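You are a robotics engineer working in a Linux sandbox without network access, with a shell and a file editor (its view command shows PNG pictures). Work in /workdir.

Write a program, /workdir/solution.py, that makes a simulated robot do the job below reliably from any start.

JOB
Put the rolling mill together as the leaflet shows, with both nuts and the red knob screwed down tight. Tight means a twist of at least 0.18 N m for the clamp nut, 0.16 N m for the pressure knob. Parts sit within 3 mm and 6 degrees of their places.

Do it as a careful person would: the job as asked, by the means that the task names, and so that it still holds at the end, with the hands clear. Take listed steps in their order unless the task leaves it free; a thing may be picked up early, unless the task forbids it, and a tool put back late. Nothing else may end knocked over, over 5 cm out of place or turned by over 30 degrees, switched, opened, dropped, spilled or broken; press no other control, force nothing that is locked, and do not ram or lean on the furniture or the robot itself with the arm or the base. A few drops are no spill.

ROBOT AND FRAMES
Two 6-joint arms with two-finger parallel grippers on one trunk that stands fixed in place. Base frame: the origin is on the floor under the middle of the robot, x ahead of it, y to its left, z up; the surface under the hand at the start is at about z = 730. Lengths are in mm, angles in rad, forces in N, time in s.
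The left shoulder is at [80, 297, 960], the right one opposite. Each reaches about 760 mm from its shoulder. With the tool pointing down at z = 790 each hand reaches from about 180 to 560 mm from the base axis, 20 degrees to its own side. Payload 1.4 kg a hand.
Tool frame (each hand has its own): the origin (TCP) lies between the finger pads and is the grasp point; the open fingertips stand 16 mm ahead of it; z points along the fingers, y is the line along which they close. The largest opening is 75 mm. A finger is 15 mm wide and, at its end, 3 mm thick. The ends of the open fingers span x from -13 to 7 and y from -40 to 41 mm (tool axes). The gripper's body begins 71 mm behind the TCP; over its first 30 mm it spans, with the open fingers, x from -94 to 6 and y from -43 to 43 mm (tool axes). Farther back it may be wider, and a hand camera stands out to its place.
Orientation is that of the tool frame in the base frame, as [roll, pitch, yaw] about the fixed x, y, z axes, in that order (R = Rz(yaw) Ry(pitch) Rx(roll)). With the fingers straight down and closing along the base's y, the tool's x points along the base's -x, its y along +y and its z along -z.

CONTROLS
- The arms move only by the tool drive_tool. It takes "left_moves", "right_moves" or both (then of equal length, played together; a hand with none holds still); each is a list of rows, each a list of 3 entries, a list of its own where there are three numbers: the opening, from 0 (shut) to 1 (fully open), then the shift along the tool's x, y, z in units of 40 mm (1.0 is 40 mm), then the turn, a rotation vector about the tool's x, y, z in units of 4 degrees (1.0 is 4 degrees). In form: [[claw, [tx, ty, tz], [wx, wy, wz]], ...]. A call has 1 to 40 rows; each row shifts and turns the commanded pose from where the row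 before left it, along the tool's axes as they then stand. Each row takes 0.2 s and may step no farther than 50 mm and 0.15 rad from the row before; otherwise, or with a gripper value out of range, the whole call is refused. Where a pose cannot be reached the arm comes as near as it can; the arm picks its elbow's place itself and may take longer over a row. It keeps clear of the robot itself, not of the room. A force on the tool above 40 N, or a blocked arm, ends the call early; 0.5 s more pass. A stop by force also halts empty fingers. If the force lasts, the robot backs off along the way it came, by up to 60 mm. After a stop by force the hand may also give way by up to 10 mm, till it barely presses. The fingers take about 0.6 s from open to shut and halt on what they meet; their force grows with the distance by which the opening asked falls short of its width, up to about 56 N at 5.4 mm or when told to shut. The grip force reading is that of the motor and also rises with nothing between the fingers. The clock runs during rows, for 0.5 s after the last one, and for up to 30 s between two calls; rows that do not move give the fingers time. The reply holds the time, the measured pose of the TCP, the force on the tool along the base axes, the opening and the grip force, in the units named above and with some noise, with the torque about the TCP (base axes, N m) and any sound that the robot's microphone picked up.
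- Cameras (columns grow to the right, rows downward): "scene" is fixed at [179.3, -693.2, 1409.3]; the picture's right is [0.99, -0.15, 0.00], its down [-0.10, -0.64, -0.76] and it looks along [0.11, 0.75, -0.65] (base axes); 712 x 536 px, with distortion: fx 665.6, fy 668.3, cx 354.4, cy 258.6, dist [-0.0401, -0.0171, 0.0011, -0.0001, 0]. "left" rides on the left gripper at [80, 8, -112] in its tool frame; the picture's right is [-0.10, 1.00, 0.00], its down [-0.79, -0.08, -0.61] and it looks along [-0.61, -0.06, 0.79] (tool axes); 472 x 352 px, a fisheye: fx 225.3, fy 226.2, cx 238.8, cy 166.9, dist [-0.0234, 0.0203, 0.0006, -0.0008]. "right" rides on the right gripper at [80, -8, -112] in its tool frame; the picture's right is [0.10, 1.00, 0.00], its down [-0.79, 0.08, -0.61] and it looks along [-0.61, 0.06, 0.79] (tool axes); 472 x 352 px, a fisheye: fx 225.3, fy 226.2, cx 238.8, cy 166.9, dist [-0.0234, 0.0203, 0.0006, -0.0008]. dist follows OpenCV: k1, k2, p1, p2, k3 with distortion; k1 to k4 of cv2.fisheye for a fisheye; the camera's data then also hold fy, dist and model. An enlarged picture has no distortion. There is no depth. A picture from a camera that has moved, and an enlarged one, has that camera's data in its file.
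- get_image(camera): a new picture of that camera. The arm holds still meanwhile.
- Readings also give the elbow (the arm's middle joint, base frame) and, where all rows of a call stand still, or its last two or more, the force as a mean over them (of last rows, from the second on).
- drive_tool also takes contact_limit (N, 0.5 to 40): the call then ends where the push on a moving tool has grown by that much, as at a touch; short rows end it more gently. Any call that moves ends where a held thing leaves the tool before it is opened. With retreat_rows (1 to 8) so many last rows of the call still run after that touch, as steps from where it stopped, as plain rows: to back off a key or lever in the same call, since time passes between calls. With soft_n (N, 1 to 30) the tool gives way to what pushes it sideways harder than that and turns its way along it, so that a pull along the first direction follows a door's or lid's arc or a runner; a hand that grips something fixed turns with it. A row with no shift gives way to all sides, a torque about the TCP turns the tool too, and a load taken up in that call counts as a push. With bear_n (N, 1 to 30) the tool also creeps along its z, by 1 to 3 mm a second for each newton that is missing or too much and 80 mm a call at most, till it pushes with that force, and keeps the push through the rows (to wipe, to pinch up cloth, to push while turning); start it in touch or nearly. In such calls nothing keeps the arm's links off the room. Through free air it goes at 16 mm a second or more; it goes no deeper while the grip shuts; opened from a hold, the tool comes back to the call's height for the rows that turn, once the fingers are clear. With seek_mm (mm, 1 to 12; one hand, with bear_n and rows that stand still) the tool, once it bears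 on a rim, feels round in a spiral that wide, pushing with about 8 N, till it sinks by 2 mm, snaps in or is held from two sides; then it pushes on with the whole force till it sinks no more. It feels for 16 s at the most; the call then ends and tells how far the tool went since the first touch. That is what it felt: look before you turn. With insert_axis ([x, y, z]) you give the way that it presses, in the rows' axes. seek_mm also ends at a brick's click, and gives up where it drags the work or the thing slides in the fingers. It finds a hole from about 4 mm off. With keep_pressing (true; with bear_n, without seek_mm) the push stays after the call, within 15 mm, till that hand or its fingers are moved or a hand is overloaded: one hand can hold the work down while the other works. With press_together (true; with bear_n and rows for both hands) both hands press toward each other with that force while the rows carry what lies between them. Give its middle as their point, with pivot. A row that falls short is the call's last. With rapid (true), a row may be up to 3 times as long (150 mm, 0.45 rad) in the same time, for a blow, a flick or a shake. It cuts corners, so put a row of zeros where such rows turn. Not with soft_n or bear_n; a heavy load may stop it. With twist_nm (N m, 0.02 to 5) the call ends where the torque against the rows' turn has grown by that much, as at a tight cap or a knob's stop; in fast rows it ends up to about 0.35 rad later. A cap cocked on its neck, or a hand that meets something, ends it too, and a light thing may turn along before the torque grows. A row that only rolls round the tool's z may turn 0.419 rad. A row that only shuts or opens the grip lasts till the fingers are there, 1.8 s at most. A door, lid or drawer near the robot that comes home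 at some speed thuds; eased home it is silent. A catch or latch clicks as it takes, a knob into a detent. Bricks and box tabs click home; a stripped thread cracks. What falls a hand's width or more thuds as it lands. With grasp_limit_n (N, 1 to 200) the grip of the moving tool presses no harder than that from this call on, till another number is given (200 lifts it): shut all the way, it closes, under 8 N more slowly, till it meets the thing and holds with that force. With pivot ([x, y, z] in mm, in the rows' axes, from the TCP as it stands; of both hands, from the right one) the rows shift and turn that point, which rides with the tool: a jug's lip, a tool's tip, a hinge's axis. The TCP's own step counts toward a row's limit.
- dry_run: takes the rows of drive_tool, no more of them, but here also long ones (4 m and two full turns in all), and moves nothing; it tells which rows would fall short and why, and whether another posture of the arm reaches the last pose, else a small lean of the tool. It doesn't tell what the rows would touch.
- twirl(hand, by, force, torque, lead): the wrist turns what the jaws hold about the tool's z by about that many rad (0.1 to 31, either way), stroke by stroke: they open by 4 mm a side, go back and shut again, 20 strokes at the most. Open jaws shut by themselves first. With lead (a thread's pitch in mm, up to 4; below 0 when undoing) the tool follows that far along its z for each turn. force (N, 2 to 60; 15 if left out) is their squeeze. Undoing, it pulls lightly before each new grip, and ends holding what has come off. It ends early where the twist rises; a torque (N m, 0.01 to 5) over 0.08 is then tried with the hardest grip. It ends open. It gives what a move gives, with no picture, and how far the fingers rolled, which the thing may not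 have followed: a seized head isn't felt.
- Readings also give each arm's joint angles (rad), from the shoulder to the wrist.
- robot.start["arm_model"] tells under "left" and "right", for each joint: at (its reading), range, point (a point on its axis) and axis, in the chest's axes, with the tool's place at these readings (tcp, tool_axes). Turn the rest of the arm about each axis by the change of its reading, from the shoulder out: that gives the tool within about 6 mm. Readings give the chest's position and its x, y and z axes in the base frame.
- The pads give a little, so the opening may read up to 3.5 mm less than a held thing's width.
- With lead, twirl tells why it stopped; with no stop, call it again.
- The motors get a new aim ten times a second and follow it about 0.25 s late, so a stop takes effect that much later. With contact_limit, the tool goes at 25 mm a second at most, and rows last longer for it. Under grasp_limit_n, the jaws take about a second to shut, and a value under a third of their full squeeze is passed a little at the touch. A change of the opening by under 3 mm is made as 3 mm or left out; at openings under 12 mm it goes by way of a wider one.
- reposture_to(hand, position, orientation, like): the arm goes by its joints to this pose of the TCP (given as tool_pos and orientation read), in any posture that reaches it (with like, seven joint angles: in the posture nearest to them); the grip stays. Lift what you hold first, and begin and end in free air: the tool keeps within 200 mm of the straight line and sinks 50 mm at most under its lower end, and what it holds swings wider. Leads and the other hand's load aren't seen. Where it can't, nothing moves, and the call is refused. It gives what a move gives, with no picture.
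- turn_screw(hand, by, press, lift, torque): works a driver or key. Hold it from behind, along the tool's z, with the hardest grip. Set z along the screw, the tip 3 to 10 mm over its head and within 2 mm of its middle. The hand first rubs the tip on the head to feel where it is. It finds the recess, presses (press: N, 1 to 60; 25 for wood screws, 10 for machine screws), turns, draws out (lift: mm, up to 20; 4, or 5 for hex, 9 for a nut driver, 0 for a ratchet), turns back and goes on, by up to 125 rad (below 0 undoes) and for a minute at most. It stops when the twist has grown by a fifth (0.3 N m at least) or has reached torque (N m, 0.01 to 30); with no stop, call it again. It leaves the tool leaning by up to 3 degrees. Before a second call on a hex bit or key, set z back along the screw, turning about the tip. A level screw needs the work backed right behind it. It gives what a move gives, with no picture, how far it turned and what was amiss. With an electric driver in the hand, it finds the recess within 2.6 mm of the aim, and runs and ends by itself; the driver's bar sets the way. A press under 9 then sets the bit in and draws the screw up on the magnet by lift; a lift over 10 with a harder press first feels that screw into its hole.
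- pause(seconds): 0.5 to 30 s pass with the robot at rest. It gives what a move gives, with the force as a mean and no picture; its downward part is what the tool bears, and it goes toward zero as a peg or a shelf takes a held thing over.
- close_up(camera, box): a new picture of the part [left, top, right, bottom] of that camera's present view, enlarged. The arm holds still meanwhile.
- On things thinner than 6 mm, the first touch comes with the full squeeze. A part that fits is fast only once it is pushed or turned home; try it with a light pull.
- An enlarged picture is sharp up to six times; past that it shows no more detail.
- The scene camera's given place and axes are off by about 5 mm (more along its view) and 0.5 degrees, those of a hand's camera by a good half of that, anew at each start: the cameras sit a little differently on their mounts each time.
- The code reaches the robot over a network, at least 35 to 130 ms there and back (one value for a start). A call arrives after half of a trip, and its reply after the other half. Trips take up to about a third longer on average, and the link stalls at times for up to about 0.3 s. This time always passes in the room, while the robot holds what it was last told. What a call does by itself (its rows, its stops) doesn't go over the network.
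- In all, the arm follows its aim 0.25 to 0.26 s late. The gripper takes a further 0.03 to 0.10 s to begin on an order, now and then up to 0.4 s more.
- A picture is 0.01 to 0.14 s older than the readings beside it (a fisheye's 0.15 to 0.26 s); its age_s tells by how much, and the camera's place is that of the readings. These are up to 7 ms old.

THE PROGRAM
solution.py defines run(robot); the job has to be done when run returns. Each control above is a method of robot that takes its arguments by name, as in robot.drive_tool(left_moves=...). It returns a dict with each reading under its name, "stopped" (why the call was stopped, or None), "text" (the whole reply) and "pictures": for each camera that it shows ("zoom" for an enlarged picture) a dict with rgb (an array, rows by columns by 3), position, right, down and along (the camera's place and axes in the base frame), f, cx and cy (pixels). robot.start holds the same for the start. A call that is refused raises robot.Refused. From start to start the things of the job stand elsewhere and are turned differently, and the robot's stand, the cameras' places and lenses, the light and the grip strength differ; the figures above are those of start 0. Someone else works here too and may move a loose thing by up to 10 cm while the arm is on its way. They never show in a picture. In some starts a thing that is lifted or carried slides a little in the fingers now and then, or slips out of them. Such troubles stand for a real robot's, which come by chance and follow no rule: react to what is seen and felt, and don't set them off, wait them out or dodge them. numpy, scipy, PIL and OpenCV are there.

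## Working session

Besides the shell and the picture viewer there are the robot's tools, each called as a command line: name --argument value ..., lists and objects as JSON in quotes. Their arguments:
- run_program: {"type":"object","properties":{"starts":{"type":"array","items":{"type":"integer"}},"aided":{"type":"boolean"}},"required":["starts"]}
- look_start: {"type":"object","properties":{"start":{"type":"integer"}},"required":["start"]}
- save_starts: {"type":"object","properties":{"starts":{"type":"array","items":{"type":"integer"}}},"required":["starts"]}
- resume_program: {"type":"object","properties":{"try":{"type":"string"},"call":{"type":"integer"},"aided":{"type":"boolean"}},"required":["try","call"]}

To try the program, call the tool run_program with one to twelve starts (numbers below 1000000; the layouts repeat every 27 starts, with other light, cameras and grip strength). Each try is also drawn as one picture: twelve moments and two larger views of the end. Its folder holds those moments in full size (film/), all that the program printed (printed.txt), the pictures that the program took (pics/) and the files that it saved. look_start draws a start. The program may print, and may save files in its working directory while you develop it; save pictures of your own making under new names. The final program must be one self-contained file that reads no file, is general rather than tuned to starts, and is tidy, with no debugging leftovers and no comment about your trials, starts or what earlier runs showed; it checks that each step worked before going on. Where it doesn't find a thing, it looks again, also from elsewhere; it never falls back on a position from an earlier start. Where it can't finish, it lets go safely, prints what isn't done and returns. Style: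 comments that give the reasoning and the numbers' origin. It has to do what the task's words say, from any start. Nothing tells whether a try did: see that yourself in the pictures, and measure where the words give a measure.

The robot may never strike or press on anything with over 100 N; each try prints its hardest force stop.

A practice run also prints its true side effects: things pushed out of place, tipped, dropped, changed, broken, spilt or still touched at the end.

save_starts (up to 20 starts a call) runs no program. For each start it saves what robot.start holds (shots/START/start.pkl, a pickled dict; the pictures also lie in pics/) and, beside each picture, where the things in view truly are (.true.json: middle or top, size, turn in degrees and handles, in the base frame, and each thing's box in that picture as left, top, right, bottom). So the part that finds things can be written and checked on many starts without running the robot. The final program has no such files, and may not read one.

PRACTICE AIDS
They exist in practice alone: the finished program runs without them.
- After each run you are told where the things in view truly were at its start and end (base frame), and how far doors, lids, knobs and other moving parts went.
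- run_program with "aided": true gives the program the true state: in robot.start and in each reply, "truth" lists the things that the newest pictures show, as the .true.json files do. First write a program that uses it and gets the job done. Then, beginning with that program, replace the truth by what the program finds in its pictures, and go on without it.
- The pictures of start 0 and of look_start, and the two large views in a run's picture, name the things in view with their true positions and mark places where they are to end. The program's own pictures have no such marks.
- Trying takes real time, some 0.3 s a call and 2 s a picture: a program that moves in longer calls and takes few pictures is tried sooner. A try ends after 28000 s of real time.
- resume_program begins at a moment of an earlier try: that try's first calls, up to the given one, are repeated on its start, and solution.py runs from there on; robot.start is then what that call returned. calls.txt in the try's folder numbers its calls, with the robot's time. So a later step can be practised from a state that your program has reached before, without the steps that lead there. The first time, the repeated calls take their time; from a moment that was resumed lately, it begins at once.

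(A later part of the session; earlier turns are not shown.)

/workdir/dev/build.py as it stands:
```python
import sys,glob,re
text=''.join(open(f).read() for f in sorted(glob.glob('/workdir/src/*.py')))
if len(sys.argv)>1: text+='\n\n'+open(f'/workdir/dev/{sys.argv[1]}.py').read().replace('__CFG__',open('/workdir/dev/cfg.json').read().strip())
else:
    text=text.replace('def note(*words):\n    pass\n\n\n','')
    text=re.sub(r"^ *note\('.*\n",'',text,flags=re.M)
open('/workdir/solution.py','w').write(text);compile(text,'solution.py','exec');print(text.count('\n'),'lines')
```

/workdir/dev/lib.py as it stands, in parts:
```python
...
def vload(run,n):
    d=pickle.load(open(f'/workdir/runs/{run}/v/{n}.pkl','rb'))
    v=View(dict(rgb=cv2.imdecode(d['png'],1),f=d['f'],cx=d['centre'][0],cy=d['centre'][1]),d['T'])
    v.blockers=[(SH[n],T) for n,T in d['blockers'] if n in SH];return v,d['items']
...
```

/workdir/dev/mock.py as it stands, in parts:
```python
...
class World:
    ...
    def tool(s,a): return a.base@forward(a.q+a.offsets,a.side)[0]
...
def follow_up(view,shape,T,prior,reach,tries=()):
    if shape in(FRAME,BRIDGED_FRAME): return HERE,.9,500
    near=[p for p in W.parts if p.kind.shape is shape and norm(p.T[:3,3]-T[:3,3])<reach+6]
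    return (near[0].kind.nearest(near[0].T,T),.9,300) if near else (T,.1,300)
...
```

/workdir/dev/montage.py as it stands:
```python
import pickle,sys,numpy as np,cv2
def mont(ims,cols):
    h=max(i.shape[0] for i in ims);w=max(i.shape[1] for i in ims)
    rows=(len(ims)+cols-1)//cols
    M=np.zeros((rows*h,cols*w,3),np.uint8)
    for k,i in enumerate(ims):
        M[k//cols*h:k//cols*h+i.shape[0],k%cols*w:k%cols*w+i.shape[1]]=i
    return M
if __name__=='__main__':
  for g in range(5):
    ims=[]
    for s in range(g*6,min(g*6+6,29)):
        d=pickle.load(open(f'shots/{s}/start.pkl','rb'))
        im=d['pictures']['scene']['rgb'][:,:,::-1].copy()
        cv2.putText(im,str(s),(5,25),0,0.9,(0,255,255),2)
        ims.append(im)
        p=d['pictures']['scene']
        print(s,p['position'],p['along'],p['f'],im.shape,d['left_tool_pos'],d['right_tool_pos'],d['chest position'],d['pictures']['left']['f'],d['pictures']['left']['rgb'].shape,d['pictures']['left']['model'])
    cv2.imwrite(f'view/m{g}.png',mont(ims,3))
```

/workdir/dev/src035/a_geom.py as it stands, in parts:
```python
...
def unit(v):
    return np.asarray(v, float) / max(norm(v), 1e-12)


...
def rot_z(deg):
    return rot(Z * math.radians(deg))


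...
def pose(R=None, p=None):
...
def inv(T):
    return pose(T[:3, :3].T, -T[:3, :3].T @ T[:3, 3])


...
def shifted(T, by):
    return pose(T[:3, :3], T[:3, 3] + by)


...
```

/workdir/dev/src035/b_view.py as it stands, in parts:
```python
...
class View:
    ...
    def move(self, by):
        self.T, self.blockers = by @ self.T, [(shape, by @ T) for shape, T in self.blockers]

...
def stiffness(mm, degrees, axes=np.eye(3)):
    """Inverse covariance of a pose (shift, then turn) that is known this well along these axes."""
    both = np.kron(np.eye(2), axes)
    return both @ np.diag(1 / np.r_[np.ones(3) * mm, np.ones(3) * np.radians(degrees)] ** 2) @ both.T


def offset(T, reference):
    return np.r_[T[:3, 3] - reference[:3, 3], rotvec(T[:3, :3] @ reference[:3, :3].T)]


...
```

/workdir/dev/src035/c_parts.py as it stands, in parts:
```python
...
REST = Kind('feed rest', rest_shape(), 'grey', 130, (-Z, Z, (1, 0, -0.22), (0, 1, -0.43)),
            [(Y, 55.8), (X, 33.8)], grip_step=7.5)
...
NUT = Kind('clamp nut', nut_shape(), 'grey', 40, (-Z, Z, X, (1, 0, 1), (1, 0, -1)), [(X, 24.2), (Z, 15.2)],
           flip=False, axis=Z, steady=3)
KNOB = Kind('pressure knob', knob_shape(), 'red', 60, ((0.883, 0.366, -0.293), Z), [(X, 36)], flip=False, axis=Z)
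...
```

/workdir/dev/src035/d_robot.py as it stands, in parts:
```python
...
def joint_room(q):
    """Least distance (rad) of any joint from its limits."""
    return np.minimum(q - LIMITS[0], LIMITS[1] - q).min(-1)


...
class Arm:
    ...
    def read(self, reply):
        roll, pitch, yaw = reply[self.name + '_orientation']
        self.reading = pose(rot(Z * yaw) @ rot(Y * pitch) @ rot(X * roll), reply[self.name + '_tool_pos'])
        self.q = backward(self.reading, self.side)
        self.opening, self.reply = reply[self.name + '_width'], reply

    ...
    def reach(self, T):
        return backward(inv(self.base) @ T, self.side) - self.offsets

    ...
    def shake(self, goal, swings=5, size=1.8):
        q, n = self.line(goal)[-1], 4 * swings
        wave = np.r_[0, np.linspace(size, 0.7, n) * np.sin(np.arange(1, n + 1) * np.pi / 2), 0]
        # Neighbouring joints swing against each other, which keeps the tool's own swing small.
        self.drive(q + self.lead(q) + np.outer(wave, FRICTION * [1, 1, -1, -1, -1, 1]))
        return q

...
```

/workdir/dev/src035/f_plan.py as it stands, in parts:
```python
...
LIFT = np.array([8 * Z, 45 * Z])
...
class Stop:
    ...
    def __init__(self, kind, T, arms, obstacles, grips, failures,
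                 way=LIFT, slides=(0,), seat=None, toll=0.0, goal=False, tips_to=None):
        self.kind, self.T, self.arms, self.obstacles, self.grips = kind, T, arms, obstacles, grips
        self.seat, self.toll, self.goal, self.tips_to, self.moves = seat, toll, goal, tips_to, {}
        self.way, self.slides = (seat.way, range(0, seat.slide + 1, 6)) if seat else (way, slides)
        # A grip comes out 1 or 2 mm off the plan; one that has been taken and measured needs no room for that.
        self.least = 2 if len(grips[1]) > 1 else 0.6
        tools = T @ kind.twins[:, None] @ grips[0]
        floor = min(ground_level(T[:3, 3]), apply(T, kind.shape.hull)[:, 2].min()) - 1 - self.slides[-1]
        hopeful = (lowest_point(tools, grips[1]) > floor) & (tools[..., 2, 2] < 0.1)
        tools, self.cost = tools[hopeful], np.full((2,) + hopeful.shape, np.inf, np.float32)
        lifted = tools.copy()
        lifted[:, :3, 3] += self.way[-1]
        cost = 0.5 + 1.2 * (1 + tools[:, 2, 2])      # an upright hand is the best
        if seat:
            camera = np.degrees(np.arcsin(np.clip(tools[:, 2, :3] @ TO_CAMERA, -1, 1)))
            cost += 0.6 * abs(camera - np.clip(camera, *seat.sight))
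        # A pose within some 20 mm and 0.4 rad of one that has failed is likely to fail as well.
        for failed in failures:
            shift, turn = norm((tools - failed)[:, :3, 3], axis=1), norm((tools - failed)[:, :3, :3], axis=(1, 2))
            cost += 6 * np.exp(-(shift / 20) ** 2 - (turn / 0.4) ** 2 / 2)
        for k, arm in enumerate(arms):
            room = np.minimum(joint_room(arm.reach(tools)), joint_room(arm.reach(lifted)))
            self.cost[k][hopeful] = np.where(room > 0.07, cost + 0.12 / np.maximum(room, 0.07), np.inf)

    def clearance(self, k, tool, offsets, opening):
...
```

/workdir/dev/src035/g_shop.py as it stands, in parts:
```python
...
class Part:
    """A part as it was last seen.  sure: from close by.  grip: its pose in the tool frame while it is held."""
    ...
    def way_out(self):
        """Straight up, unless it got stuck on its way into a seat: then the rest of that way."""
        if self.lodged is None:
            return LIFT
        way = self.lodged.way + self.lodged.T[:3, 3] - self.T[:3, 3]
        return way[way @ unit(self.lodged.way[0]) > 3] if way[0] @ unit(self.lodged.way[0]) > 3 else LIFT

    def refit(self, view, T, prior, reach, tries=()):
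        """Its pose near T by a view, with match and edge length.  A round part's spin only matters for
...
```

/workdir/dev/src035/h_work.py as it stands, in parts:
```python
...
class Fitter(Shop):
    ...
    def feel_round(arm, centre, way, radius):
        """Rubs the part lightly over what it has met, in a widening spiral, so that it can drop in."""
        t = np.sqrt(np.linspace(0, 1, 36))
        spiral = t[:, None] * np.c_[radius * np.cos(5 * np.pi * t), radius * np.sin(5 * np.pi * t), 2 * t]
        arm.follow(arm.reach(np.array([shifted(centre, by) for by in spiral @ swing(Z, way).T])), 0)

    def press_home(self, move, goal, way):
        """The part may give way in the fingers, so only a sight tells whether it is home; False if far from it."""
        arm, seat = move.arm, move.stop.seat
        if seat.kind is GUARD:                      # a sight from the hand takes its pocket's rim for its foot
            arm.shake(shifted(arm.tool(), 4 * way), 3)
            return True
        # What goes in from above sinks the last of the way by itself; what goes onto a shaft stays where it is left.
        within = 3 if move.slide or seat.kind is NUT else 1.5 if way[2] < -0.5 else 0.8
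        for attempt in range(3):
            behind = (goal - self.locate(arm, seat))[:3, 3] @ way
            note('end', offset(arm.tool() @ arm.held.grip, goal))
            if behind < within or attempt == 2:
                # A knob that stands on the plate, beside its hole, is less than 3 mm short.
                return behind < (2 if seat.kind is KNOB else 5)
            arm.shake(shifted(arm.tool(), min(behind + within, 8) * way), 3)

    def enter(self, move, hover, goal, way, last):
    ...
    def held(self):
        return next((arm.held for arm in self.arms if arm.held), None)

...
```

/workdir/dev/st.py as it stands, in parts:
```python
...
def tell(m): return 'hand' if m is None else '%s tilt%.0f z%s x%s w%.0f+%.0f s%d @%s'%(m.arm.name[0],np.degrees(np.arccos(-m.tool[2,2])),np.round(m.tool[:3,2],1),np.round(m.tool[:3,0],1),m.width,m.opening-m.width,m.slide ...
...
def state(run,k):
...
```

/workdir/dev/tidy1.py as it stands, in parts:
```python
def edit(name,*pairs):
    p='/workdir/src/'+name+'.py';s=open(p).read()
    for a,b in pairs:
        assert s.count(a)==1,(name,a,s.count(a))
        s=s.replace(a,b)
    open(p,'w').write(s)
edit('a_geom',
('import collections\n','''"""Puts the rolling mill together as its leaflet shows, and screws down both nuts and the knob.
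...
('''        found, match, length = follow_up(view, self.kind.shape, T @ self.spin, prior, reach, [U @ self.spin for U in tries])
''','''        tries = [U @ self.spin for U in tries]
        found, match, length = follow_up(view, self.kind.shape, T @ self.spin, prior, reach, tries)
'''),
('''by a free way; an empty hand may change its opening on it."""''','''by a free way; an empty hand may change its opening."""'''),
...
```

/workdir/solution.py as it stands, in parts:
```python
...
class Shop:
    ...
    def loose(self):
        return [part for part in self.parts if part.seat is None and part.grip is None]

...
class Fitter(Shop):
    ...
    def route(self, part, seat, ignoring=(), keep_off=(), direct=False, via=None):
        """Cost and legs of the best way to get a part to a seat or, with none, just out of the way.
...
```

View /workdir/view/a.png

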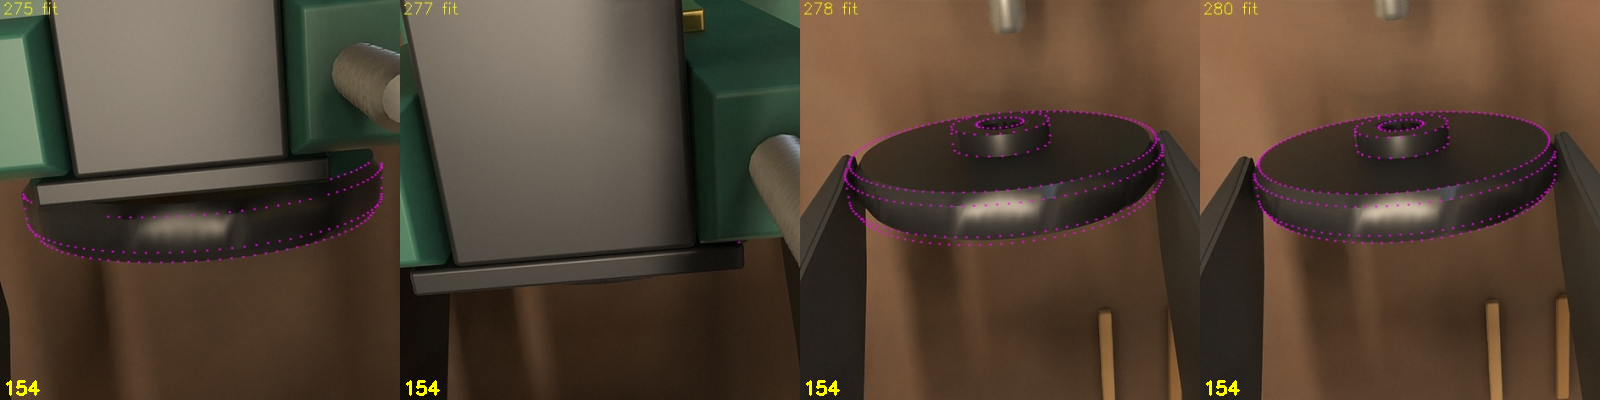

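```bash
cd /workdir && cat > /tmp/e4.py <<'EOF'
exec(open('/workdir/dev/tidy1.py').read().split("edit('a_geom'")[0])
edit('f_plan',
('''            room = np.minimum(joint_room(arm.reach(tools)), joint_room(arm.reach(lifted)))
            self.cost[k][hopeful] = np.where(room > 0.07, cost + 0.12 / np.maximum(room, 0.07), np.inf)
''','''            q = arm.reach(tools)
            room = np.minimum(joint_room(q), joint_room(arm.reach(lifted)))
            # With its elbow bent by less than 0.8 rad, the arm has hardly any reach left for a correction by sight.
            stretch = 25 * np.maximum(0.8 - q[:, 2], 0)
            self.cost[k][hopeful] = np.where(room > 0.07, cost + stretch + 0.12 / np.maximum(room, 0.07), np.inf)
'''))
edit('g_shop',
('''then the rest of that way."""''','''then the rest of that way, and 10 mm more
        because its guides hold it back."""'''),
('''        way = self.lodged.way + self.lodged.T[:3, 3] - self.T[:3, 3]
        return way[way @ unit(self.lodged.way[0]) > 3] if way[0] @ unit(self.lodged.way[0]) > 3 else LIFT
''','''        way, out = self.lodged.way + self.lodged.T[:3, 3] - self.T[:3, 3], unit(self.lodged.way[0])
        return np.vstack([way[0] + 10 * out, way[1:]]) if way[0] @ out > 3 else LIFT
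'''),
('''        tries = [U @ self.spin for U in tries]
        found, match, length = follow_up(view, self.kind.shape, T @ self.spin, prior, reach, tries)
''','''        spins = [self.spin @ pose(rot_z(angle)) for angle in ((0, 15, 30) if self.kind is KNOB else (0,))]
        fits = [follow_up(view, self.kind.shape, T @ spin, prior, reach, [U @ spin for U in tries]) for spin in spins]
        found, match, length = max(fits, key=lambda result: result[1])
'''))
edit('h_work',
('''        within = 3 if move.slide or seat.kind is NUT else 1.5 if way[2] < -0.5 else 0.8
''','''        within, at_most = 3 if move.slide or seat.twist else 1.5 if way[2] < -0.5 else 0.8, 5
        if seat.kind in (KNOB, REST):               # on the rim of its hole, either may be only 3 mm short
            within, at_most = 1.5, 2
'''),
('''                # A knob that stands on the plate, beside its hole, is less than 3 mm short.
                return behind < (2 if seat.kind is KNOB else 5)
            arm.shake(shifted(arm.tool(), min(behind + within, 8) * way), 3)
''','''                return behind < at_most
            if seat.kind is KNOB:                   # pressed onto the plate, it would skate away from its hole
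                self.feel_round(arm, goal @ inv(arm.held.grip), way, 3.5)
                arm.shake(goal @ inv(arm.held.grip), 3)
            else:
                arm.shake(shifted(arm.tool(), min(behind + within, 8) * way), 3)
'''))
EOF
python /tmp/e4.py; cat > /tmp/k.py <<'EOF'
exec(open('/workdir/dev/lib.py').read())
for n in (438,440,442,444,446,448):
    v,items=vload('035_start154',n);p=Part(KNOB,items[0][1]);t=time.time()
    T,m,l=p.refit(v,p.T,stiffness(5,3),12);print(n,round(m,2),offset(T,p.T)[:3],round(time.time()-t,2))
EOF
OMP_NUM_THREADS=1 python /tmp/k.py; grep -n "feel_round\|def follow_up\|refit" dev/mock.py; (for L in 23 7; do OMP_NUM_THREADS=1 Q=1 timeout 550 python dev/mock.py $L > /tmp/m$L.txt 2>&1 & done; wait; grep -v "ok cpu\|arc" /tmp/m23.txt /tmp/m7.txt | cut -c1-160 | tail -70 | grep -v route)
```

```text
438 0.72 [ 0.01  0.02 -0.01] 0.24
440 0.72 [-0.32  1.02 -0.03] 0.24
442 0.72 [ 1.48  0.27 -1.84] 0.25
444 0.74 [-0.79  2.55  1.58] 0.25
446 0.72 [ 0.11  0.65 -0.7 ] 0.24
448 0.71 [ 0.04 -0.06 -0.05] 0.22
59:def follow_up(view,shape,T,prior,reach,tries=()):
/tmp/m23.txt:room 47.80000000000012
/tmp/m23.txt:True
/tmp/m23.txt:True
/tmp/m23.txt:True
/tmp/m23.txt:total sim 1546.4000000001606 calls 819
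/tmp/m23.txt:MB 169
/tmp/m7.txt:room 0
/tmp/m7.txt:True
/tmp/m7.txt:True
/tmp/m7.txt:True
/tmp/m7.txt:total sim 1589.6000000001723 calls 802
/tmp/m7.txt:MB 182
```

```bash
cd /workdir; cat > /tmp/r.py <<'EOF'
exec(open('/workdir/dev/st.py').read())
for run,k in(('035_start158',11),('035_start142',8),('035_start143',10)):
    F,seats=state(run,k)
    for p in F.loose():
        if p.kind is seats[k].kind:
            t=time.time();c,legs=F.route(p,seats[k]);print(run,c,round(time.time()-t))
            for a,b in legs: print('  ',tell(a),a.arm.reach(a.tool)[2].round(2),'->',tell(b),b.arm.reach(b.tool)[2].round(2))
EOF
OMP_NUM_THREADS=1 python /tmp/r.py & (OMP_NUM_THREADS=1 Q=1 timeout 550 python dev/mock.py 21 0 0.03 > /tmp/m.txt 2>&1; grep -c . /tmp/m.txt; grep -i "error\|Traceback\|FAIL" /tmp/m.txt | head; tail -5 /tmp/m.txt); wait; python dev/build.py >/dev/null; awk 'length>120' solution.py; python dev/build.py hook_dev
```

```text
035_start158 13.566647760310923 9
   l tilt67 z[ 0.1 -0.9 -0.4] x[-0.   0.4 -0.9] w34+22 s0 @[180.  -5.  58.] 0.89 -> l tilt68 z[ 0.  -0.9 -0.4] x[-0.   0.4 -0.9] w34+22 s0 @[-100. -119.   67.] 2.19
   r tilt38 z[ 0.6  0.  -0.8] x[-0.8  0.  -0.6] w56+19 s0 @[-109. -140.   59.] 2.38 -> r tilt38 z[ 0.6  0.  -0.8] x[-0.8  0.  -0.6] w56+16 s0 @[-58.   0.  70.] 1.67
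035_start142 6.44580094448574 4
   r tilt43 z[-0.1  0.7 -0.7] x[ 0.4 -0.6 -0.7] w37+14 s0 @[ 111. -148.   22.] 0.79 -> r tilt45 z[ 0.   0.7 -0.7] x[-0.  -0.7 -0.7] w37+16 s0 @[ -0. -76.  89.] 1.52
035_start143 5.266602626950597 1
   l tilt46 z[ 0.5  0.5 -0.7] x[-0.5 -0.5 -0.7] w71+4 s0 @[140. 377.  10.] 1.63 -> l tilt45 z[ 0.  -0.7 -0.7] x[-0.  -0.7  0.7] w71+4 s0 @[-0. 76. 56.] 1.84
63
1 short bearing block FAILED cpu 32 sim 608
2 plain roller FAILED cpu 97 sim 3045
Traceback (most recent call last):
ValueError: min() iterable argument is empty
2 plain roller FAILED cpu 97 sim 3045
Traceback (most recent call last):
  File "/workdir/dev/mock.py", line 85, in <module>
    p=min((p for p in shop.loose() if p.kind is seat.kind),key=lambda p:not p.sure);w=min(W.parts,key=lambda w:norm(w.T-p.T));w.T=p.T=seat.T;p.seat=seat;seat.part=p
ValueError: min() iterable argument is empty
2657 lines
```

```bash
cd /workdir && cut -c1-130 /tmp/m.txt | sort | uniq -c | sort -rn | head -8; grep -n "FAULT\|fault" dev/mock.py | cut -c1-220
```

```text
     12 the left arm was stopped: the held thing left the tool
     10 the right arm was stopped: the held thing left the tool
      9 no plain roller was found
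      1 the right arm cannot follow a straight line there
      1 the fingers did not close squarely on the short bearing block
      1 room 0
      1 ValueError: min() iterable argument is empty
      1 Traceback (most recent call last):
1:"""Offline smoke test: ideal sight, backlash joints, no contact.  python dev/mock.py RUN [first] [fault]"""
32:                if FAULT and s.rng.random()<FAULT and a.held.T[2,3]>60:
71:import os;QUIET=os.environ.get('Q');run=sys.argv[1];first=int(sys.argv[2]) if len(sys.argv)>2 else 0;FAULT=float(sys.argv[3]) if len(sys.argv)>3 else 0
72:k0=min([int(f.split('state')[1][:-4]) for f in glob.glob(f'/workdir/runs/{run}/state*.pkl')],default=0)
73:shop,SEATS=state(run,k0);W=World();W.rng=np.random.default_rng(1);shop.robot=W
```

```bash
cd /workdir && for L in 21 14; do (OMP_NUM_THREADS=1 Q=1 timeout 550 python dev/mock.py $L 0 0.0015 > /tmp/m$L.txt 2>&1; grep -c "left the tool" /tmp/m$L.txt; grep -i "error\|Traceback\|FAIL" /tmp/m$L.txt | head -4; tail -2 /tmp/m$L.txt) & done; wait
```

```text
1
total sim 1769.4000000001904 calls 951
MB 195
1
total sim 1696.6000000001911 calls 839
MB 183
```

run_program --starts '[146,149,150,151,156,157,169,185]'

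```text
start 146: the program ran to its end; ended at 2779 s after 1162 calls; force stops 0; side effects: none; picture: runs/036_start146/film.png
truly, at the start (base frame, mm): short bearing block middle [486.0, 272.0, 744.0], turned 175.0 degrees; short bearing block middle [317.0, -73.0, 748.0], turned 104.0 degrees; tall bearing block middle [514.0, 328.0, 747.0], turned 64.0 degrees; tall bearing block middle [671.0, 260.0, 747.0], turned -156.0 degrees; plain roller middle [340.0, 45.0, 756.0], turned 89.0 degrees; dimpled roller middle [411.0, 146.0, 756.0], turned -90.0 degrees; pressure yoke middle [305.0, -377.0, 752.0], turned -99.0 degrees; bridge plate middle [416.0, -313.0, 752.0], turned -90.0 degrees; steel gear middle [342.0, -136.0, 756.0], turned 161.0 degrees; steel gear middle [673.0, -415.0, 747.0], turned 43.0 degrees; gear guard middle [349.0, -255.0, 789.0], turned -2.0 degrees; hand wheel middle [637.0, 144.0, 741.0], turned 180.0 degrees; feed rest middle [550.0, -3.0, 770.0], turned 2.0 degrees; clamp nut middle [533.0, -466.0, 737.0], turned -131.0 degrees; clamp nut middle [599.0, -67.0, 746.0], turned -10.0 degrees; pressure knob middle [445.0, -196.0, 752.0], turned 45.0 degrees
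truly, at the end (base frame, mm): short bearing block middle [452.0, -110.0, 788.0], turned 88.0 degrees; short bearing block middle [454.0, -22.0, 788.0], turned 88.0 degrees; tall bearing block middle [452.0, -111.0, 815.0], turned 88.0 degrees; tall bearing block middle [454.0, -22.0, 815.0], turned 88.0 degrees; plain roller middle [453.0, -67.0, 791.0], turned 89.0 degrees; dimpled roller middle [453.0, -77.0, 825.0], turned -92.0 degrees; pressure yoke middle [453.0, -66.0, 845.0], turned -92.0 degrees; bridge plate middle [453.0, -66.0, 866.0], turned -91.0 degrees; steel gear middle [452.0, -130.0, 825.0], turned -92.0 degrees; steel gear middle [451.0, -132.0, 790.0], turned 89.0 degrees; gear guard middle [451.0, -139.0, 801.0], turned -92.0 degrees; hand wheel middle [454.0, 3.0, 791.0], turned -91.0 degrees; feed rest middle [404.0, -65.0, 782.0], turned 89.0 degrees; clamp nut middle [473.0, -111.0, 878.0], turned 105.0 degrees; clamp nut middle [433.0, -22.0, 878.0], turned -19.0 degrees; pressure knob middle [453.0, -66.0, 885.0], turned 124.0 degrees
The mill is together, and its nuts and knob are tight.

start 149: the program ran to its end; ended at 4367 s after 1782 calls; force stops 0; side effects: none; picture: runs/036_start149/film.png
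truly, at the start (base frame, mm): short bearing block middle [510.0, 300.0, 748.0], turned -18.0 degrees; short bearing block middle [604.0, 258.0, 748.0], turned 110.0 degrees; tall bearing block middle [589.0, 74.0, 756.0], turned -171.0 degrees; tall bearing block middle [451.0, 97.0, 756.0], turned 83.0 degrees; plain roller middle [393.0, 207.0, 756.0], turned -90.0 degrees; dimpled roller middle [548.0, 177.0, 756.0], turned 149.0 degrees; pressure yoke middle [389.0, -263.0, 752.0], turned -90.0 degrees; bridge plate middle [466.0, -263.0, 752.0], turned -90.0 degrees; steel gear middle [397.0, -21.0, 756.0], turned -120.0 degrees; steel gear middle [330.0, -236.0, 747.0], turned 66.0 degrees; gear guard middle [735.0, -379.0, 749.0], turned -8.0 degrees; hand wheel middle [615.0, -86.0, 749.0], turned -12.0 degrees; feed rest middle [476.0, -160.0, 770.0], turned -129.0 degrees; clamp nut middle [664.0, -196.0, 741.0], turned 131.0 degrees; clamp nut middle [373.0, -176.0, 746.0], turned 65.0 degrees; pressure knob middle [662.0, -244.0, 748.0], turned -12.0 degrees
truly, at the end (base frame, mm): short bearing block middle [497.0, 32.0, 788.0], turned -92.0 degrees; short bearing block middle [494.0, -56.0, 788.0], turned 88.0 degrees; tall bearing block middle [497.0, 32.0, 815.0], turned -92.0 degrees; tall bearing block middle [494.0, -56.0, 815.0], turned 88.0 degrees; plain roller middle [495.0, -11.0, 791.0], turned -92.0 degrees; dimpled roller middle [496.0, -22.0, 825.0], turned -92.0 degrees; pressure yoke middle [495.0, -13.0, 845.0], turned -92.0 degrees; bridge plate middle [495.0, -12.0, 866.0], turned -92.0 degrees; steel gear middle [493.0, -78.0, 790.0], turned 88.0 degrees; steel gear middle [494.0, -76.0, 825.0], turned -92.0 degrees;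 gear guard middle [494.0, -84.0, 801.0], turned -92.0 degrees; hand wheel middle [498.0, 56.0, 790.0], turned -92.0 degrees; feed rest middle [446.0, -10.0, 782.0], turned -92.0 degrees; clamp nut middle [476.0, 33.0, 878.0], turned 10.0 degrees; clamp nut middle [515.0, -57.0, 878.0], turned -153.0 degrees; pressure knob middle [495.0, -12.0, 885.0], turned 147.0 degrees
the left arm cannot follow a straight line there
the bridge plate does not go in
the bridge plate does not go in
the clamp nut is not where it was
the clamp nut is not where it was
the pressure knob is not where it was
The mill is together, and its nuts and knob are tight.

start 150: the program ran to its end; ended at 3017 s after 1263 calls; force stops 0; side effects: none; picture: runs/036_start150/film.png
truly, at the start (base frame, mm): short bearing block middle [463.0, 532.0, 739.0], turned 24.0 degrees; short bearing block middle [587.0, 186.0, 748.0], turned 34.0 degrees; tall bearing block middle [525.0, 306.0, 756.0], turned 43.0 degrees; tall bearing block middle [580.0, 337.0, 756.0], turned 133.0 degrees; plain roller middle [377.0, 270.0, 756.0], turned -94.0 degrees; dimpled roller middle [411.0, 455.0, 756.0], turned 1.0 degrees; pressure yoke middle [372.0, -8.0, 752.0], turned -93.0 degrees; bridge plate middle [466.0, -63.0, 752.0], turned -90.0 degrees; steel gear middle [386.0, -128.0, 756.0], turned 168.0 degrees; steel gear middle [534.0, -84.0, 756.0], turned -60.0 degrees; gear guard middle [484.0, 50.0, 789.0], turned 163.0 degrees; hand wheel middle [693.0, 486.0, 740.0], turned 73.0 degrees; feed rest middle [551.0, 523.0, 761.0], turned 180.0 degrees; clamp nut middle [387.0, 126.0, 746.0], turned 100.0 degrees; clamp nut middle [697.0, 169.0, 737.0], turned -176.0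 degrees; pressure knob middle [682.0, -101.0, 743.0], turned -13.0 degrees
truly, at the end (base frame, mm): short bearing block middle [501.0, 140.0, 788.0], turned -90.0 degrees; short bearing block middle [501.0, 229.0, 788.0], turned 90.0 degrees; tall bearing block middle [501.0, 140.0, 815.0], turned 90.0 degrees; tall bearing block middle [501.0, 229.0, 815.0], turned 90.0 degrees; plain roller middle [501.0, 185.0, 791.0], turned -90.0 degrees; dimpled roller middle [502.0, 174.0, 825.0], turned -90.0 degrees; pressure yoke middle [501.0, 185.0, 845.0], turned -90.0 degrees; bridge plate middle [501.0, 184.0, 866.0], turned -90.0 degrees; steel gear middle [502.0, 120.0, 825.0], turned -90.0 degrees; steel gear middle [502.0, 119.0, 790.0], turned 90.0 degrees; gear guard middle [501.0, 112.0, 801.0], turned -90.0 degrees; hand wheel middle [501.0, 253.0, 790.0], turned -90.0 degrees; feed rest middle [452.0, 184.0, 782.0], turned 90.0 degrees; clamp nut middle [480.0, 228.0, 878.0], turned 92.0 degrees; clamp nut middle [522.0, 140.0, 878.0], turned -159.0 degrees; pressure knob middle [501.0, 184.0, 885.0], turned 69.0 degrees
the hand did not get round the bridge plate
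the hand did not get round the clamp nut
the hand did not get round the pressure knob
the pressure knob is not where it was
The mill is together, and its nuts and knob are tight.

start 151: the program ran to its end; ended at 3847 s after 1667 calls; force stops 0; side effects: none; picture: runs/036_start151/film.png
truly, at the start (base frame, mm): short bearing block middle [469.0, 433.0, 742.0], turned 91.0 degrees; short bearing block middle [627.0, 414.0, 746.0], turned 155.0 degrees; tall bearing block middle [545.0, 212.0, 756.0], turned -16.0 degrees; tall bearing block middle [318.0, 346.0, 742.0], turned -11.0 degrees; plain roller middle [376.0, 220.0, 756.0], turned 86.0 degrees; dimpled roller middle [461.0, 296.0, 756.0], turned -90.0 degrees; pressure yoke middle [360.0, -133.0, 752.0], turned 59.0 degrees; bridge plate middle [466.0, -163.0, 752.0], turned -90.0 degrees; steel gear middle [350.0, -223.0, 756.0], turned -41.0 degrees; steel gear middle [594.0, 38.0, 756.0], turned 18.0 degrees; gear guard middle [689.0, -3.0, 780.0], turned -172.0 degrees; hand wheel middle [531.0, 351.0, 749.0], turned -2.0 degrees; feed rest middle [358.0, 65.0, 770.0], turned -43.0 degrees; clamp nut middle [559.0, -219.0, 746.0], turned -170.0 degrees; clamp nut middle [589.0, 148.0, 746.0], turned -149.0 degrees; pressure knob middle [543.0, -286.0, 746.0], turned -90.0 degrees
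truly, at the end (base frame, mm): short bearing block middle [504.0, 127.0, 788.0], turned -91.0 degrees; short bearing block middle [502.0, 39.0, 788.0], turned 89.0 degrees; tall bearing block middle [502.0, 39.0, 815.0], turned 89.0 degrees; tall bearing block middle [504.0, 127.0, 815.0], turned -91.0 degrees; plain roller middle [503.0, 83.0, 791.0], turned 89.0 degrees; dimpled roller middle [503.0, 72.0, 825.0], turned -91.0 degrees; pressure yoke middle [503.0, 84.0, 845.0], turned 89.0 degrees; bridge plate middle [502.0, 83.0, 866.0], turned -91.0 degrees; steel gear middle [502.0, 17.0, 790.0], turned 89.0 degrees; steel gear middle [502.0, 19.0, 825.0], turned 89.0 degrees; gear guard middle [502.0, 12.0, 801.0], turned -91.0 degrees; hand wheel middle [504.0, 152.0, 790.0], turned -91.0 degrees; feed rest middle [454.0, 84.0, 782.0], turned -90.0 degrees; clamp nut middle [482.0, 128.0, 878.0], turned 153.0 degrees; clamp nut middle [523.0, 39.0, 878.0], turned -106.0 degrees; pressure knob middle [502.0, 83.0, 885.0], turned -129.0 degrees
the hand did not get round the short bearing block
the tall bearing block is not where it was
no gear guard was found
no gear guard was found
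no gear guard was found
The mill is together, and its nuts and knob are tight.

start 156: the program ran to its end; ended at 2671 s after 1125 calls; force stops 0; side effects: none; picture: runs/036_start156/film.png
truly, at the start (base frame, mm): short bearing block middle [435.0, 378.0, 748.0], turned 98.0 degrees; short bearing block middle [392.0, -77.0, 748.0], turned -2.0 degrees; tall bearing block middle [526.0, 121.0, 756.0], turned -121.0 degrees; tall bearing block middle [466.0, 293.0, 756.0], turned -9.0 degrees; plain roller middle [552.0, 465.0, 747.0], turned -11.0 degrees; dimpled roller middle [316.0, 216.0, 756.0], turned 21.0 degrees; pressure yoke middle [289.0, -163.0, 752.0], turned -90.0 degrees; bridge plate middle [366.0, -163.0, 752.0], turned -90.0 degrees; steel gear middle [230.0, -124.0, 747.0], turned 1.0 degrees; steel gear middle [577.0, -51.0, 747.0], turned -63.0 degrees; gear guard middle [444.0, -38.0, 789.0], turned -84.0 degrees; hand wheel middle [269.0, 385.0, 749.0], turned 6.0 degrees; feed rest middle [255.0, 103.0, 770.0], turned -88.0 degrees; clamp nut middle [615.0, -278.0, 737.0], turned 50.0 degrees; clamp nut middle [287.0, -295.0, 737.0], turned 68.0 degrees; pressure knob middle [496.0, -142.0, 752.0], turned 46.0 degrees
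truly, at the end (base frame, mm): short bearing block middle [401.0, 40.0, 788.0], turned 90.0 degrees; short bearing block middle [402.0, 128.0, 788.0], turned -90.0 degrees; tall bearing block middle [401.0, 40.0, 815.0], turned -90.0 degrees; tall bearing block middle [401.0, 128.0, 815.0], turned -90.0 degrees; plain roller middle [401.0, 84.0, 791.0], turned -90.0 degrees; dimpled roller middle [401.0, 73.0, 825.0], turned -90.0 degrees; pressure yoke middle [401.0, 84.0, 845.0], turned -90.0 degrees; bridge plate middle [401.0, 84.0, 866.0], turned -90.0 degrees; steel gear middle [401.0, 19.0, 825.0], turned -90.0 degrees; steel gear middle [402.0, 20.0, 790.0], turned -90.0 degrees; gear guard middle [401.0, 12.0, 801.0], turned -90.0 degrees; hand wheel middle [401.0, 152.0, 790.0], turned -90.0 degrees; feed rest middle [352.0, 84.0, 782.0], turned -91.0 degrees; clamp nut middle [422.0, 40.0, 878.0], turned 87.0 degrees; clamp nut middle [380.0, 128.0, 878.0], turned 47.0 degrees; pressure knob middle [401.0, 84.0, 885.0], turned 96.0 degrees
the hand wheel does not sit in its place
The mill is together, and its nuts and knob are tight.

start 157: the program ran to its end; ended at 3248 s after 1312 calls; force stops 0; side effects: none; picture: runs/036_start157/film.png
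truly, at the start (base frame, mm): short bearing block middle [331.0, 349.0, 748.0], turned -54.0 degrees; short bearing block middle [249.0, 368.0, 744.0], turned 90.0 degrees; tall bearing block middle [430.0, 151.0, 756.0], turned 103.0 degrees; tall bearing block middle [446.0, 347.0, 756.0], turned 30.0 degrees; plain roller middle [243.0, 257.0, 756.0], turned -90.0 degrees; dimpled roller middle [201.0, 80.0, 756.0], turned -101.0 degrees; pressure yoke middle [239.0, -213.0, 752.0], turned -90.0 degrees; bridge plate middle [316.0, -213.0, 752.0], turned -90.0 degrees; steel gear middle [355.0, -379.0, 747.0], turned -168.0 degrees; steel gear middle [324.0, 128.0, 756.0], turned 178.0 degrees; gear guard middle [566.0, -153.0, 744.0], turned 10.0 degrees; hand wheel middle [464.0, 453.0, 740.0], turned 135.0 degrees; feed rest middle [552.0, 302.0, 761.0], turned -49.0 degrees; clamp nut middle [420.0, -344.0, 737.0], turned 75.0 degrees; clamp nut middle [495.0, -45.0, 746.0], turned 161.0 degrees; pressure knob middle [460.0, -118.0, 752.0], turned -95.0 degrees
truly, at the end (base frame, mm): short bearing block middle [351.0, -10.0, 788.0], turned -90.0 degrees; short bearing block middle [352.0, 78.0, 788.0], turned 90.0 degrees; tall bearing block middle [352.0, 78.0, 815.0], turned 90.0 degrees; tall bearing block middle [351.0, -11.0, 815.0], turned 90.0 degrees; plain roller middle [352.0, 33.0, 791.0], turned -91.0 degrees; dimpled roller middle [352.0, 23.0, 825.0], turned -90.0 degrees; pressure yoke middle [352.0, 34.0, 845.0], turned -90.0 degrees; bridge plate middle [352.0, 34.0, 866.0], turned -90.0 degrees; steel gear middle [351.0, -30.0, 825.0], turned -90.0 degrees; steel gear middle [351.0, -32.0, 790.0], turned 89.0 degrees; gear guard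 middle [351.0, -39.0, 801.0], turned -90.0 degrees; hand wheel middle [352.0, 101.0, 790.0], turned -91.0 degrees; feed rest middle [302.0, 34.0, 782.0], turned -90.0 degrees; clamp nut middle [372.0, -10.0, 878.0], turned -25.0 degrees; clamp nut middle [330.0, 78.0, 878.0], turned 165.0 degrees; pressure knob middle [352.0, 34.0, 885.0], turned -154.0 degrees
the left arm was stopped: stopped in row 1 (left hand): the held thing left the tool; the commanded pose is now the measured one
the right arm was stopped: stopped in row 9 (right hand): the held thing left the tool; the commanded pose is now the measured one
the gear guard is the other way round
The mill is together, and its nuts and knob are tight.

start 169: the program ran to its end; ended at 2684 s after 1107 calls; force stops 0; side effects: none; picture: runs/036_start169/film.png
truly, at the start (base frame, mm): short bearing block middle [402.0, 409.0, 748.0], turned -5.0 degrees; short bearing block middle [623.0, 100.0, 744.0], turned -73.0 degrees; tall bearing block middle [489.0, 299.0, 756.0], turned -143.0 degrees; tall bearing block middle [500.0, 406.0, 756.0], turned 79.0 degrees; plain roller middle [338.0, 445.0, 756.0], turned 95.0 degrees; dimpled roller middle [492.0, 554.0, 747.0], turned 74.0 degrees; pressure yoke middle [513.0, -291.0, 743.0], turned -48.0 degrees; bridge plate middle [416.0, -113.0, 752.0], turned -90.0 degrees; steel gear middle [558.0, -3.0, 756.0], turned 115.0 degrees; steel gear middle [441.0, -7.0, 756.0], turned 107.0 degrees; gear guard middle [650.0, -215.0, 780.0], turned 167.0 degrees; hand wheel middle [432.0, 313.0, 749.0], turned -30.0 degrees; feed rest middle [623.0, 312.0, 761.0], turned -140.0 degrees; clamp nut middle [540.0, 196.0, 746.0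], turned -46.0 degrees; clamp nut middle [514.0, -63.0, 746.0], turned 50.0 degrees; pressure knob middle [653.0, 44.0, 743.0], turned -57.0 degrees
truly, at the end (base frame, mm): short bearing block middle [453.0, 89.0, 788.0], turned -91.0 degrees; short bearing block middle [453.0, 178.0, 788.0], turned 89.0 degrees; tall bearing block middle [453.0, 178.0, 815.0], turned -91.0 degrees; tall bearing block middle [452.0, 89.0, 815.0], turned 89.0 degrees; plain roller middle [453.0, 133.0, 791.0], turned -90.0 degrees; dimpled roller middle [452.0, 123.0, 825.0], turned -91.0 degrees; pressure yoke middle [453.0, 133.0, 845.0], turned 90.0 degrees; bridge plate middle [453.0, 134.0, 866.0], turned -91.0 degrees; steel gear middle [453.0, 68.0, 790.0], turned 89.0 degrees; gear guard middle [452.0, 62.0, 801.0], turned -90.0 degrees; hand wheel middle [453.0, 201.0, 790.0], turned -90.0 degrees; feed rest middle [403.0, 134.0, 782.0], turned -90.0 degrees; clamp nut middle [473.0, 89.0, 878.0], turned 79.0 degrees; clamp nut middle [432.0, 178.0, 878.0], turned -16.0 degrees; pressure knob middle [453.0, 134.0, 885.0], turned -8.0 degrees
the dimpled roller is not where it was
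the right arm cannot follow a straight line there
The mill is together, and its nuts and knob are tight.

start 185: the program ran to its end; ended at 3040 s after 1232 calls; force stops 0; side effects: none; picture: runs/036_start185/film.png
truly, at the start (base frame, mm): short bearing block middle [486.0, 351.0, 748.0], turned -27.0 degrees; short bearing block middle [543.0, 129.0, 748.0], turned 60.0 degrees; tall bearing block middle [476.0, 136.0, 756.0], turned -66.0 degrees; tall bearing block middle [333.0, 137.0, 756.0], turned 166.0 degrees; plain roller middle [343.0, 257.0, 756.0], turned -90.0 degrees; dimpled roller middle [474.0, 243.0, 756.0], turned -9.0 degrees; pressure yoke middle [326.0, -306.0, 748.0], turned 170.0 degrees; bridge plate middle [416.0, -213.0, 752.0], turned -90.0 degrees; steel gear middle [627.0, -193.0, 747.0], turned 170.0 degrees; steel gear middle [318.0, -29.0, 756.0], turned 129.0 degrees; gear guard middle [544.0, -45.0, 789.0], turned 171.0 degrees; hand wheel middle [675.0, 349.0, 740.0], turned 73.0 degrees; feed rest middle [633.0, 6.0, 761.0], turned -84.0 degrees; clamp nut middle [283.0, -102.0, 742.0], turned -90.0 degrees; clamp nut middle [428.0, -382.0, 737.0], turned 51.0 degrees; pressure knob middle [351.0, -210.0, 752.0], turned -76.0 degrees
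truly, at the end (base frame, mm): short bearing block middle [452.0, 78.0, 788.0], turned -90.0 degrees; short bearing block middle [452.0, -10.0, 788.0], turned 90.0 degrees; tall bearing block middle [452.0, 78.0, 815.0], turned -90.0 degrees; tall bearing block middle [452.0, -10.0, 815.0], turned -90.0 degrees; plain roller middle [452.0, 34.0, 791.0], turned -90.0 degrees; dimpled roller middle [452.0, 23.0, 825.0], turned -91.0 degrees; pressure yoke middle [452.0, 34.0, 845.0], turned -90.0 degrees; bridge plate middle [452.0, 34.0, 866.0], turned -90.0 degrees; steel gear middle [451.0, -31.0, 825.0], turned 89.0 degrees; gear guard middle [451.0, -38.0, 801.0], turned -90.0 degrees; hand wheel middle [452.0, 103.0, 790.0], turned -90.0 degrees; feed rest middle [403.0, 34.0, 782.0], turned -89.0 degrees; clamp nut middle [431.0, 78.0, 878.0], turned 163.0 degrees; clamp nut middle [473.0, -10.0, 878.0], turned -65.0 degrees; pressure knob middle [452.0, 34.0, 885.0], turned -127.0 degrees
the hand did not get round the feed rest
the left arm cannot follow a straight line there
the left arm cannot follow a straight line there
the left arm was stopped: stopped in row 16 (left hand): the held thing left the tool; the commanded pose is now the measured one
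The mill is together, and its nuts and knob are tight.
```

```bash
cd /workdir; cp -r src dev/src036; for d in runs/036_start*; do echo -n "${d#runs/}: "; awk '$2=="STEP"{s=$3} $2=="SETBACK"{printf "S%s@%s ",s,$1} $2=="jam"{j[s]++} END{for(k in j) printf "jam[%s]=%d ",k,j[k]; print ""}' $d/log.txt; done; awk '$2=="STEP"{s=$3} s==12' runs/036_start149/log.txt | grep -v "SAG\|inspect\|REPLY" | sed 's/array//g; s/  */ /g; s/\[ /[/g; s/ \]/]/g; s/] \[.*//' | cut -c1-130 | uniq | head -48
```

```text
036_start146: jam[0]=5 
036_start149: S0@c135 S12@c952 S12@c1061 S14@c1400 S14@c1424 S15@c1612 jam[0]=1 jam[2]=1 jam[5]=1 jam[12]=12 jam[13]=2 
036_start150: S12@c746 S13@c892 S15@c1089 S15@c1116 jam[7]=1 jam[9]=1 
036_start151: S0@c103 S3@c271 S9@c756 S9@c848 S9@c940 jam[4]=3 
036_start156: S10@c644 
036_start157: S2@c198 S7@c420 S9@c717 jam[9]=4 
036_start169: S5@c359 S8@c487 jam[4]=1 jam[15]=1 
036_start185: S11@c611 S11@c618 S11@c627 S11@c651 jam[9]=1 
c842 STEP 12 bridge plate real 2635 cpu 356 sim 2080 {'drive_tool': 1810, 'close_up': 221}
c846 found [-38. -249. 13.] 78.62 [('bridge plate', ([-35., -247., 10.]), ([0., -0., 1.]))] 2642
c846 route bridge plate r tilt30 x[-0. 0.9 0.5] w58+17 s0 @[-35. -249. 23.] > r tilt30 x[-0. 0.9 0.5] w58+16 s0 @[-0. -3. 139.]
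c848 fit #351 0.98 438.74 [0.1 -2.2 3.1 0.2 1. -0.4]
c850 fit #352 0.98 438.65 [-0.8 2.8 0. 0.1 0.1 0.4]
c850 near [2.9 1.5 1.8]
c852 fit #353 0.97 436.43 [0.5 -0.2 -0.2 -0.2 -0.2 0.]
c852 near [1.3 3.6 2.9]
c854 fit #354 0.96 436.65 [0.1 -0.5 0.4 -0.1 -0. -0.]
c854 near [0.3 1.8 0.3]
c855 width 57.80 58
c858 fit #355 0.94 421.92 [0.1 -0.4 -0.5 -0. -0.4 -0.1]
c860 fit #356 0.95 407.22 [-0. -0.4 -3.2 -2.1 0.3 0.]
c861 bearing #357 0.63 38.15 [-4.8 7.2 2.3 -0. 0.1 -0.7]
c864 fit #358 0.95 407.22 [0. -0. 0. -0. -0. -0.]
c865 bearing #359 0.79 48.43 [-4.9 4.9 0.6 -0.2 -0.1 -1.9]
c865 lined up [0.4 -1.4 0.6 -0.4 -0.1 -0.2
c867 fit #360 0.95 407.22 [0. -0. -0. -0. 0. 0.]
c868 bearing #361 0.70 40.87 [-4.8 6.7 1.6 -0. 0.2 -0.9]
c868 lined up [0.5 0.5 2. -0.1 -0.4 0.1
c869 advance 17.00 [3.2 2.1 8.9 0.6 -1. 0.2]
c871 advance 17.00 [0.4 2.5 8.7 0.9 -1.1 0.4]
c873 advance 17.00 [0.8 1.7 8.7 0.9 -0.8 0.]
c874 advance 17.00 [3.7 4.3 9.6 2. -1.8 0.4]
c874 jam [4.1 4.8 27.7 2. -1.8 0.4]
c877 fit #362 0.96 407.22 [-0. -0. 0. -0.1 0.1 0.]
c878 bearing #363 0.78 32.95 [-4.1 5.7 1.5 0.1 0.1 -1.1]
c878 lined up [-0.1 1.6 2. 0.7 0.3 0.1
c880 fit #364 0.95 407.22 [-0. -0. -0. 0. -0. -0.]
c881 bearing #365 0.74 32.98 [-3.8 6. 1.9 0.1 0.1 -0.9]
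c881 lined up [0. 1.5 2. 0.6 0.2 0.1
c883 fit #366 0.95 407.22 [-0. 0. 0. -0. -0. -0.]
c884 bearing #367 0.81 45.75 [-5.5 5.1 1.3 -0. -0. -1.9]
c884 lined up [0. 1.2 2. 0.4 0.1 0.
c885 advance 17.00 [1.5 2. 8.4 0.5 -0.4 0.1]
c887 advance 17.00 [0.2 2.3 8.3 0.7 -0.8 0.3]
c889 advance 17.00 [0.7 3.6 8.3 0.9 -1.3 0.6]
c890 advance 17.00 [4.1 5.5 9.4 1.8 -2.3 0.5]
c890 jam [4.7 5.9 27.6 1.8 -2.3 0.5]
c893 fit #368 0.95 407.23 [0. 0. -0. -0.1 -0. -0.]
c894 bearing #369 0.76 33.04 [-3.4 5.2 1.3 0.1 0.1 -1.]
c894 lined up [-0.4 1.4 2.7 0.2 -0. 0.1
c896 fit #370 0.95 407.23 [-0. 0. -0. -0. 0. -0.]
c897 bearing #371 0.63 35.74 [-3.3 5.1 1.9 -0. 0.1 -0.9]
c897 lined up [-0.4 -0.1 2. 0.1 0. -0.
c898 advance 17.00 [1.9 1.6 8.4 0.5 -0.6 0.1]
c900 advance 17.00 [1.9 1.4 8.1 0.7 -1.1 0.3]
c902 advance 17.00 [0.4 3.9 8.6 0.8 -1. 0.5]
```

```bash
cd /workdir && grep -n "guard" runs/036_start151/log.txt | sed 's/array//g; s/  */ /g; s/\[ /[/g; s/ \]/]/g' | grep -v SAG | cut -c1-170 | head -16; awk '$2=="STEP"{s=$3} s==9 && ($2=="found"||$2=="survey")' runs/036_start151/log.txt | sed 's/array//g; s/  */ /g; s/\[ /[/g; s/ \]/]/g' | cut -c1-110 | head -14
```

```text
521:c640 STEP 9 gear guard real 1881 cpu 303 sim 1577 {'drive_tool': 1194, 'close_up': 173}
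527:c648 found [190. -86. 42.] 168.63 [('gear guard', ([189., -86., 42.]), ([-0., 0., 1.]))] 1902
540:c702 found [190. -85. 42.] 168.63 [('gear guard', ([188., -86., 42.]), ([0., 0., 1.]))] 2006
554:c756 SETBACK no gear guard was found
569:c848 SETBACK no gear guard was found
584:c940 SETBACK no gear guard was found
595:c1028 found [188. -86. 42.] 76.63 [('gear guard', ([190., -85., 42.]), ([-0., 0., 1.]))] 2554
596:c1028 route gear guard r tilt60 x[-0.5 -0.1 -0.9] w52+22 s0 @[168. -88. 68.] > r tilt60 x[-0.5 -0. -0.9] w52+22 s0 @[-132. -140. 77.]
609:c1048 route gear guard r tilt30 x[-0.9 -0. -0.5] w52+22 s0 @[-126. -141. 54.] > r tilt30 x[0. -0.9 -0.5] w52+16 s0 @[0. -88. 67.]
c644 found [190. -86. 42.] 76.63 [] 1891
c648 found [190. -86. 42.] 168.63 [('gear guard', ([189., -86., 42.]), ([-0., 0., 1.]))] 1902
c652 found [189. -86. 42.] 76.63 [] 1911
c656 found [189. -86. 42.] 168.63 [] 1922
c694 survey 16 missing [] 57 1981
c698 found [190. -85. 42.] 76.63 [] 1996
c702 found [190. -85. 42.] 168.63 [('gear guard', ([188., -86., 42.]), ([0., 0., 1.]))] 2006
c706 found [188. -86. 42.] 76.63 [] 2016
c710 found [188. -86. 42.] 168.63 [] 2024
c748 survey 16 missing [] 65 2083
c752 found [187. -88. 42.] 76.63 [] 2098
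c756 found [187. -88. 42.] 168.63 [] 2107
c794 survey 16 missing [] 58 2164
c798 found [189. -86. 42.] 76.63 [] 2177
```

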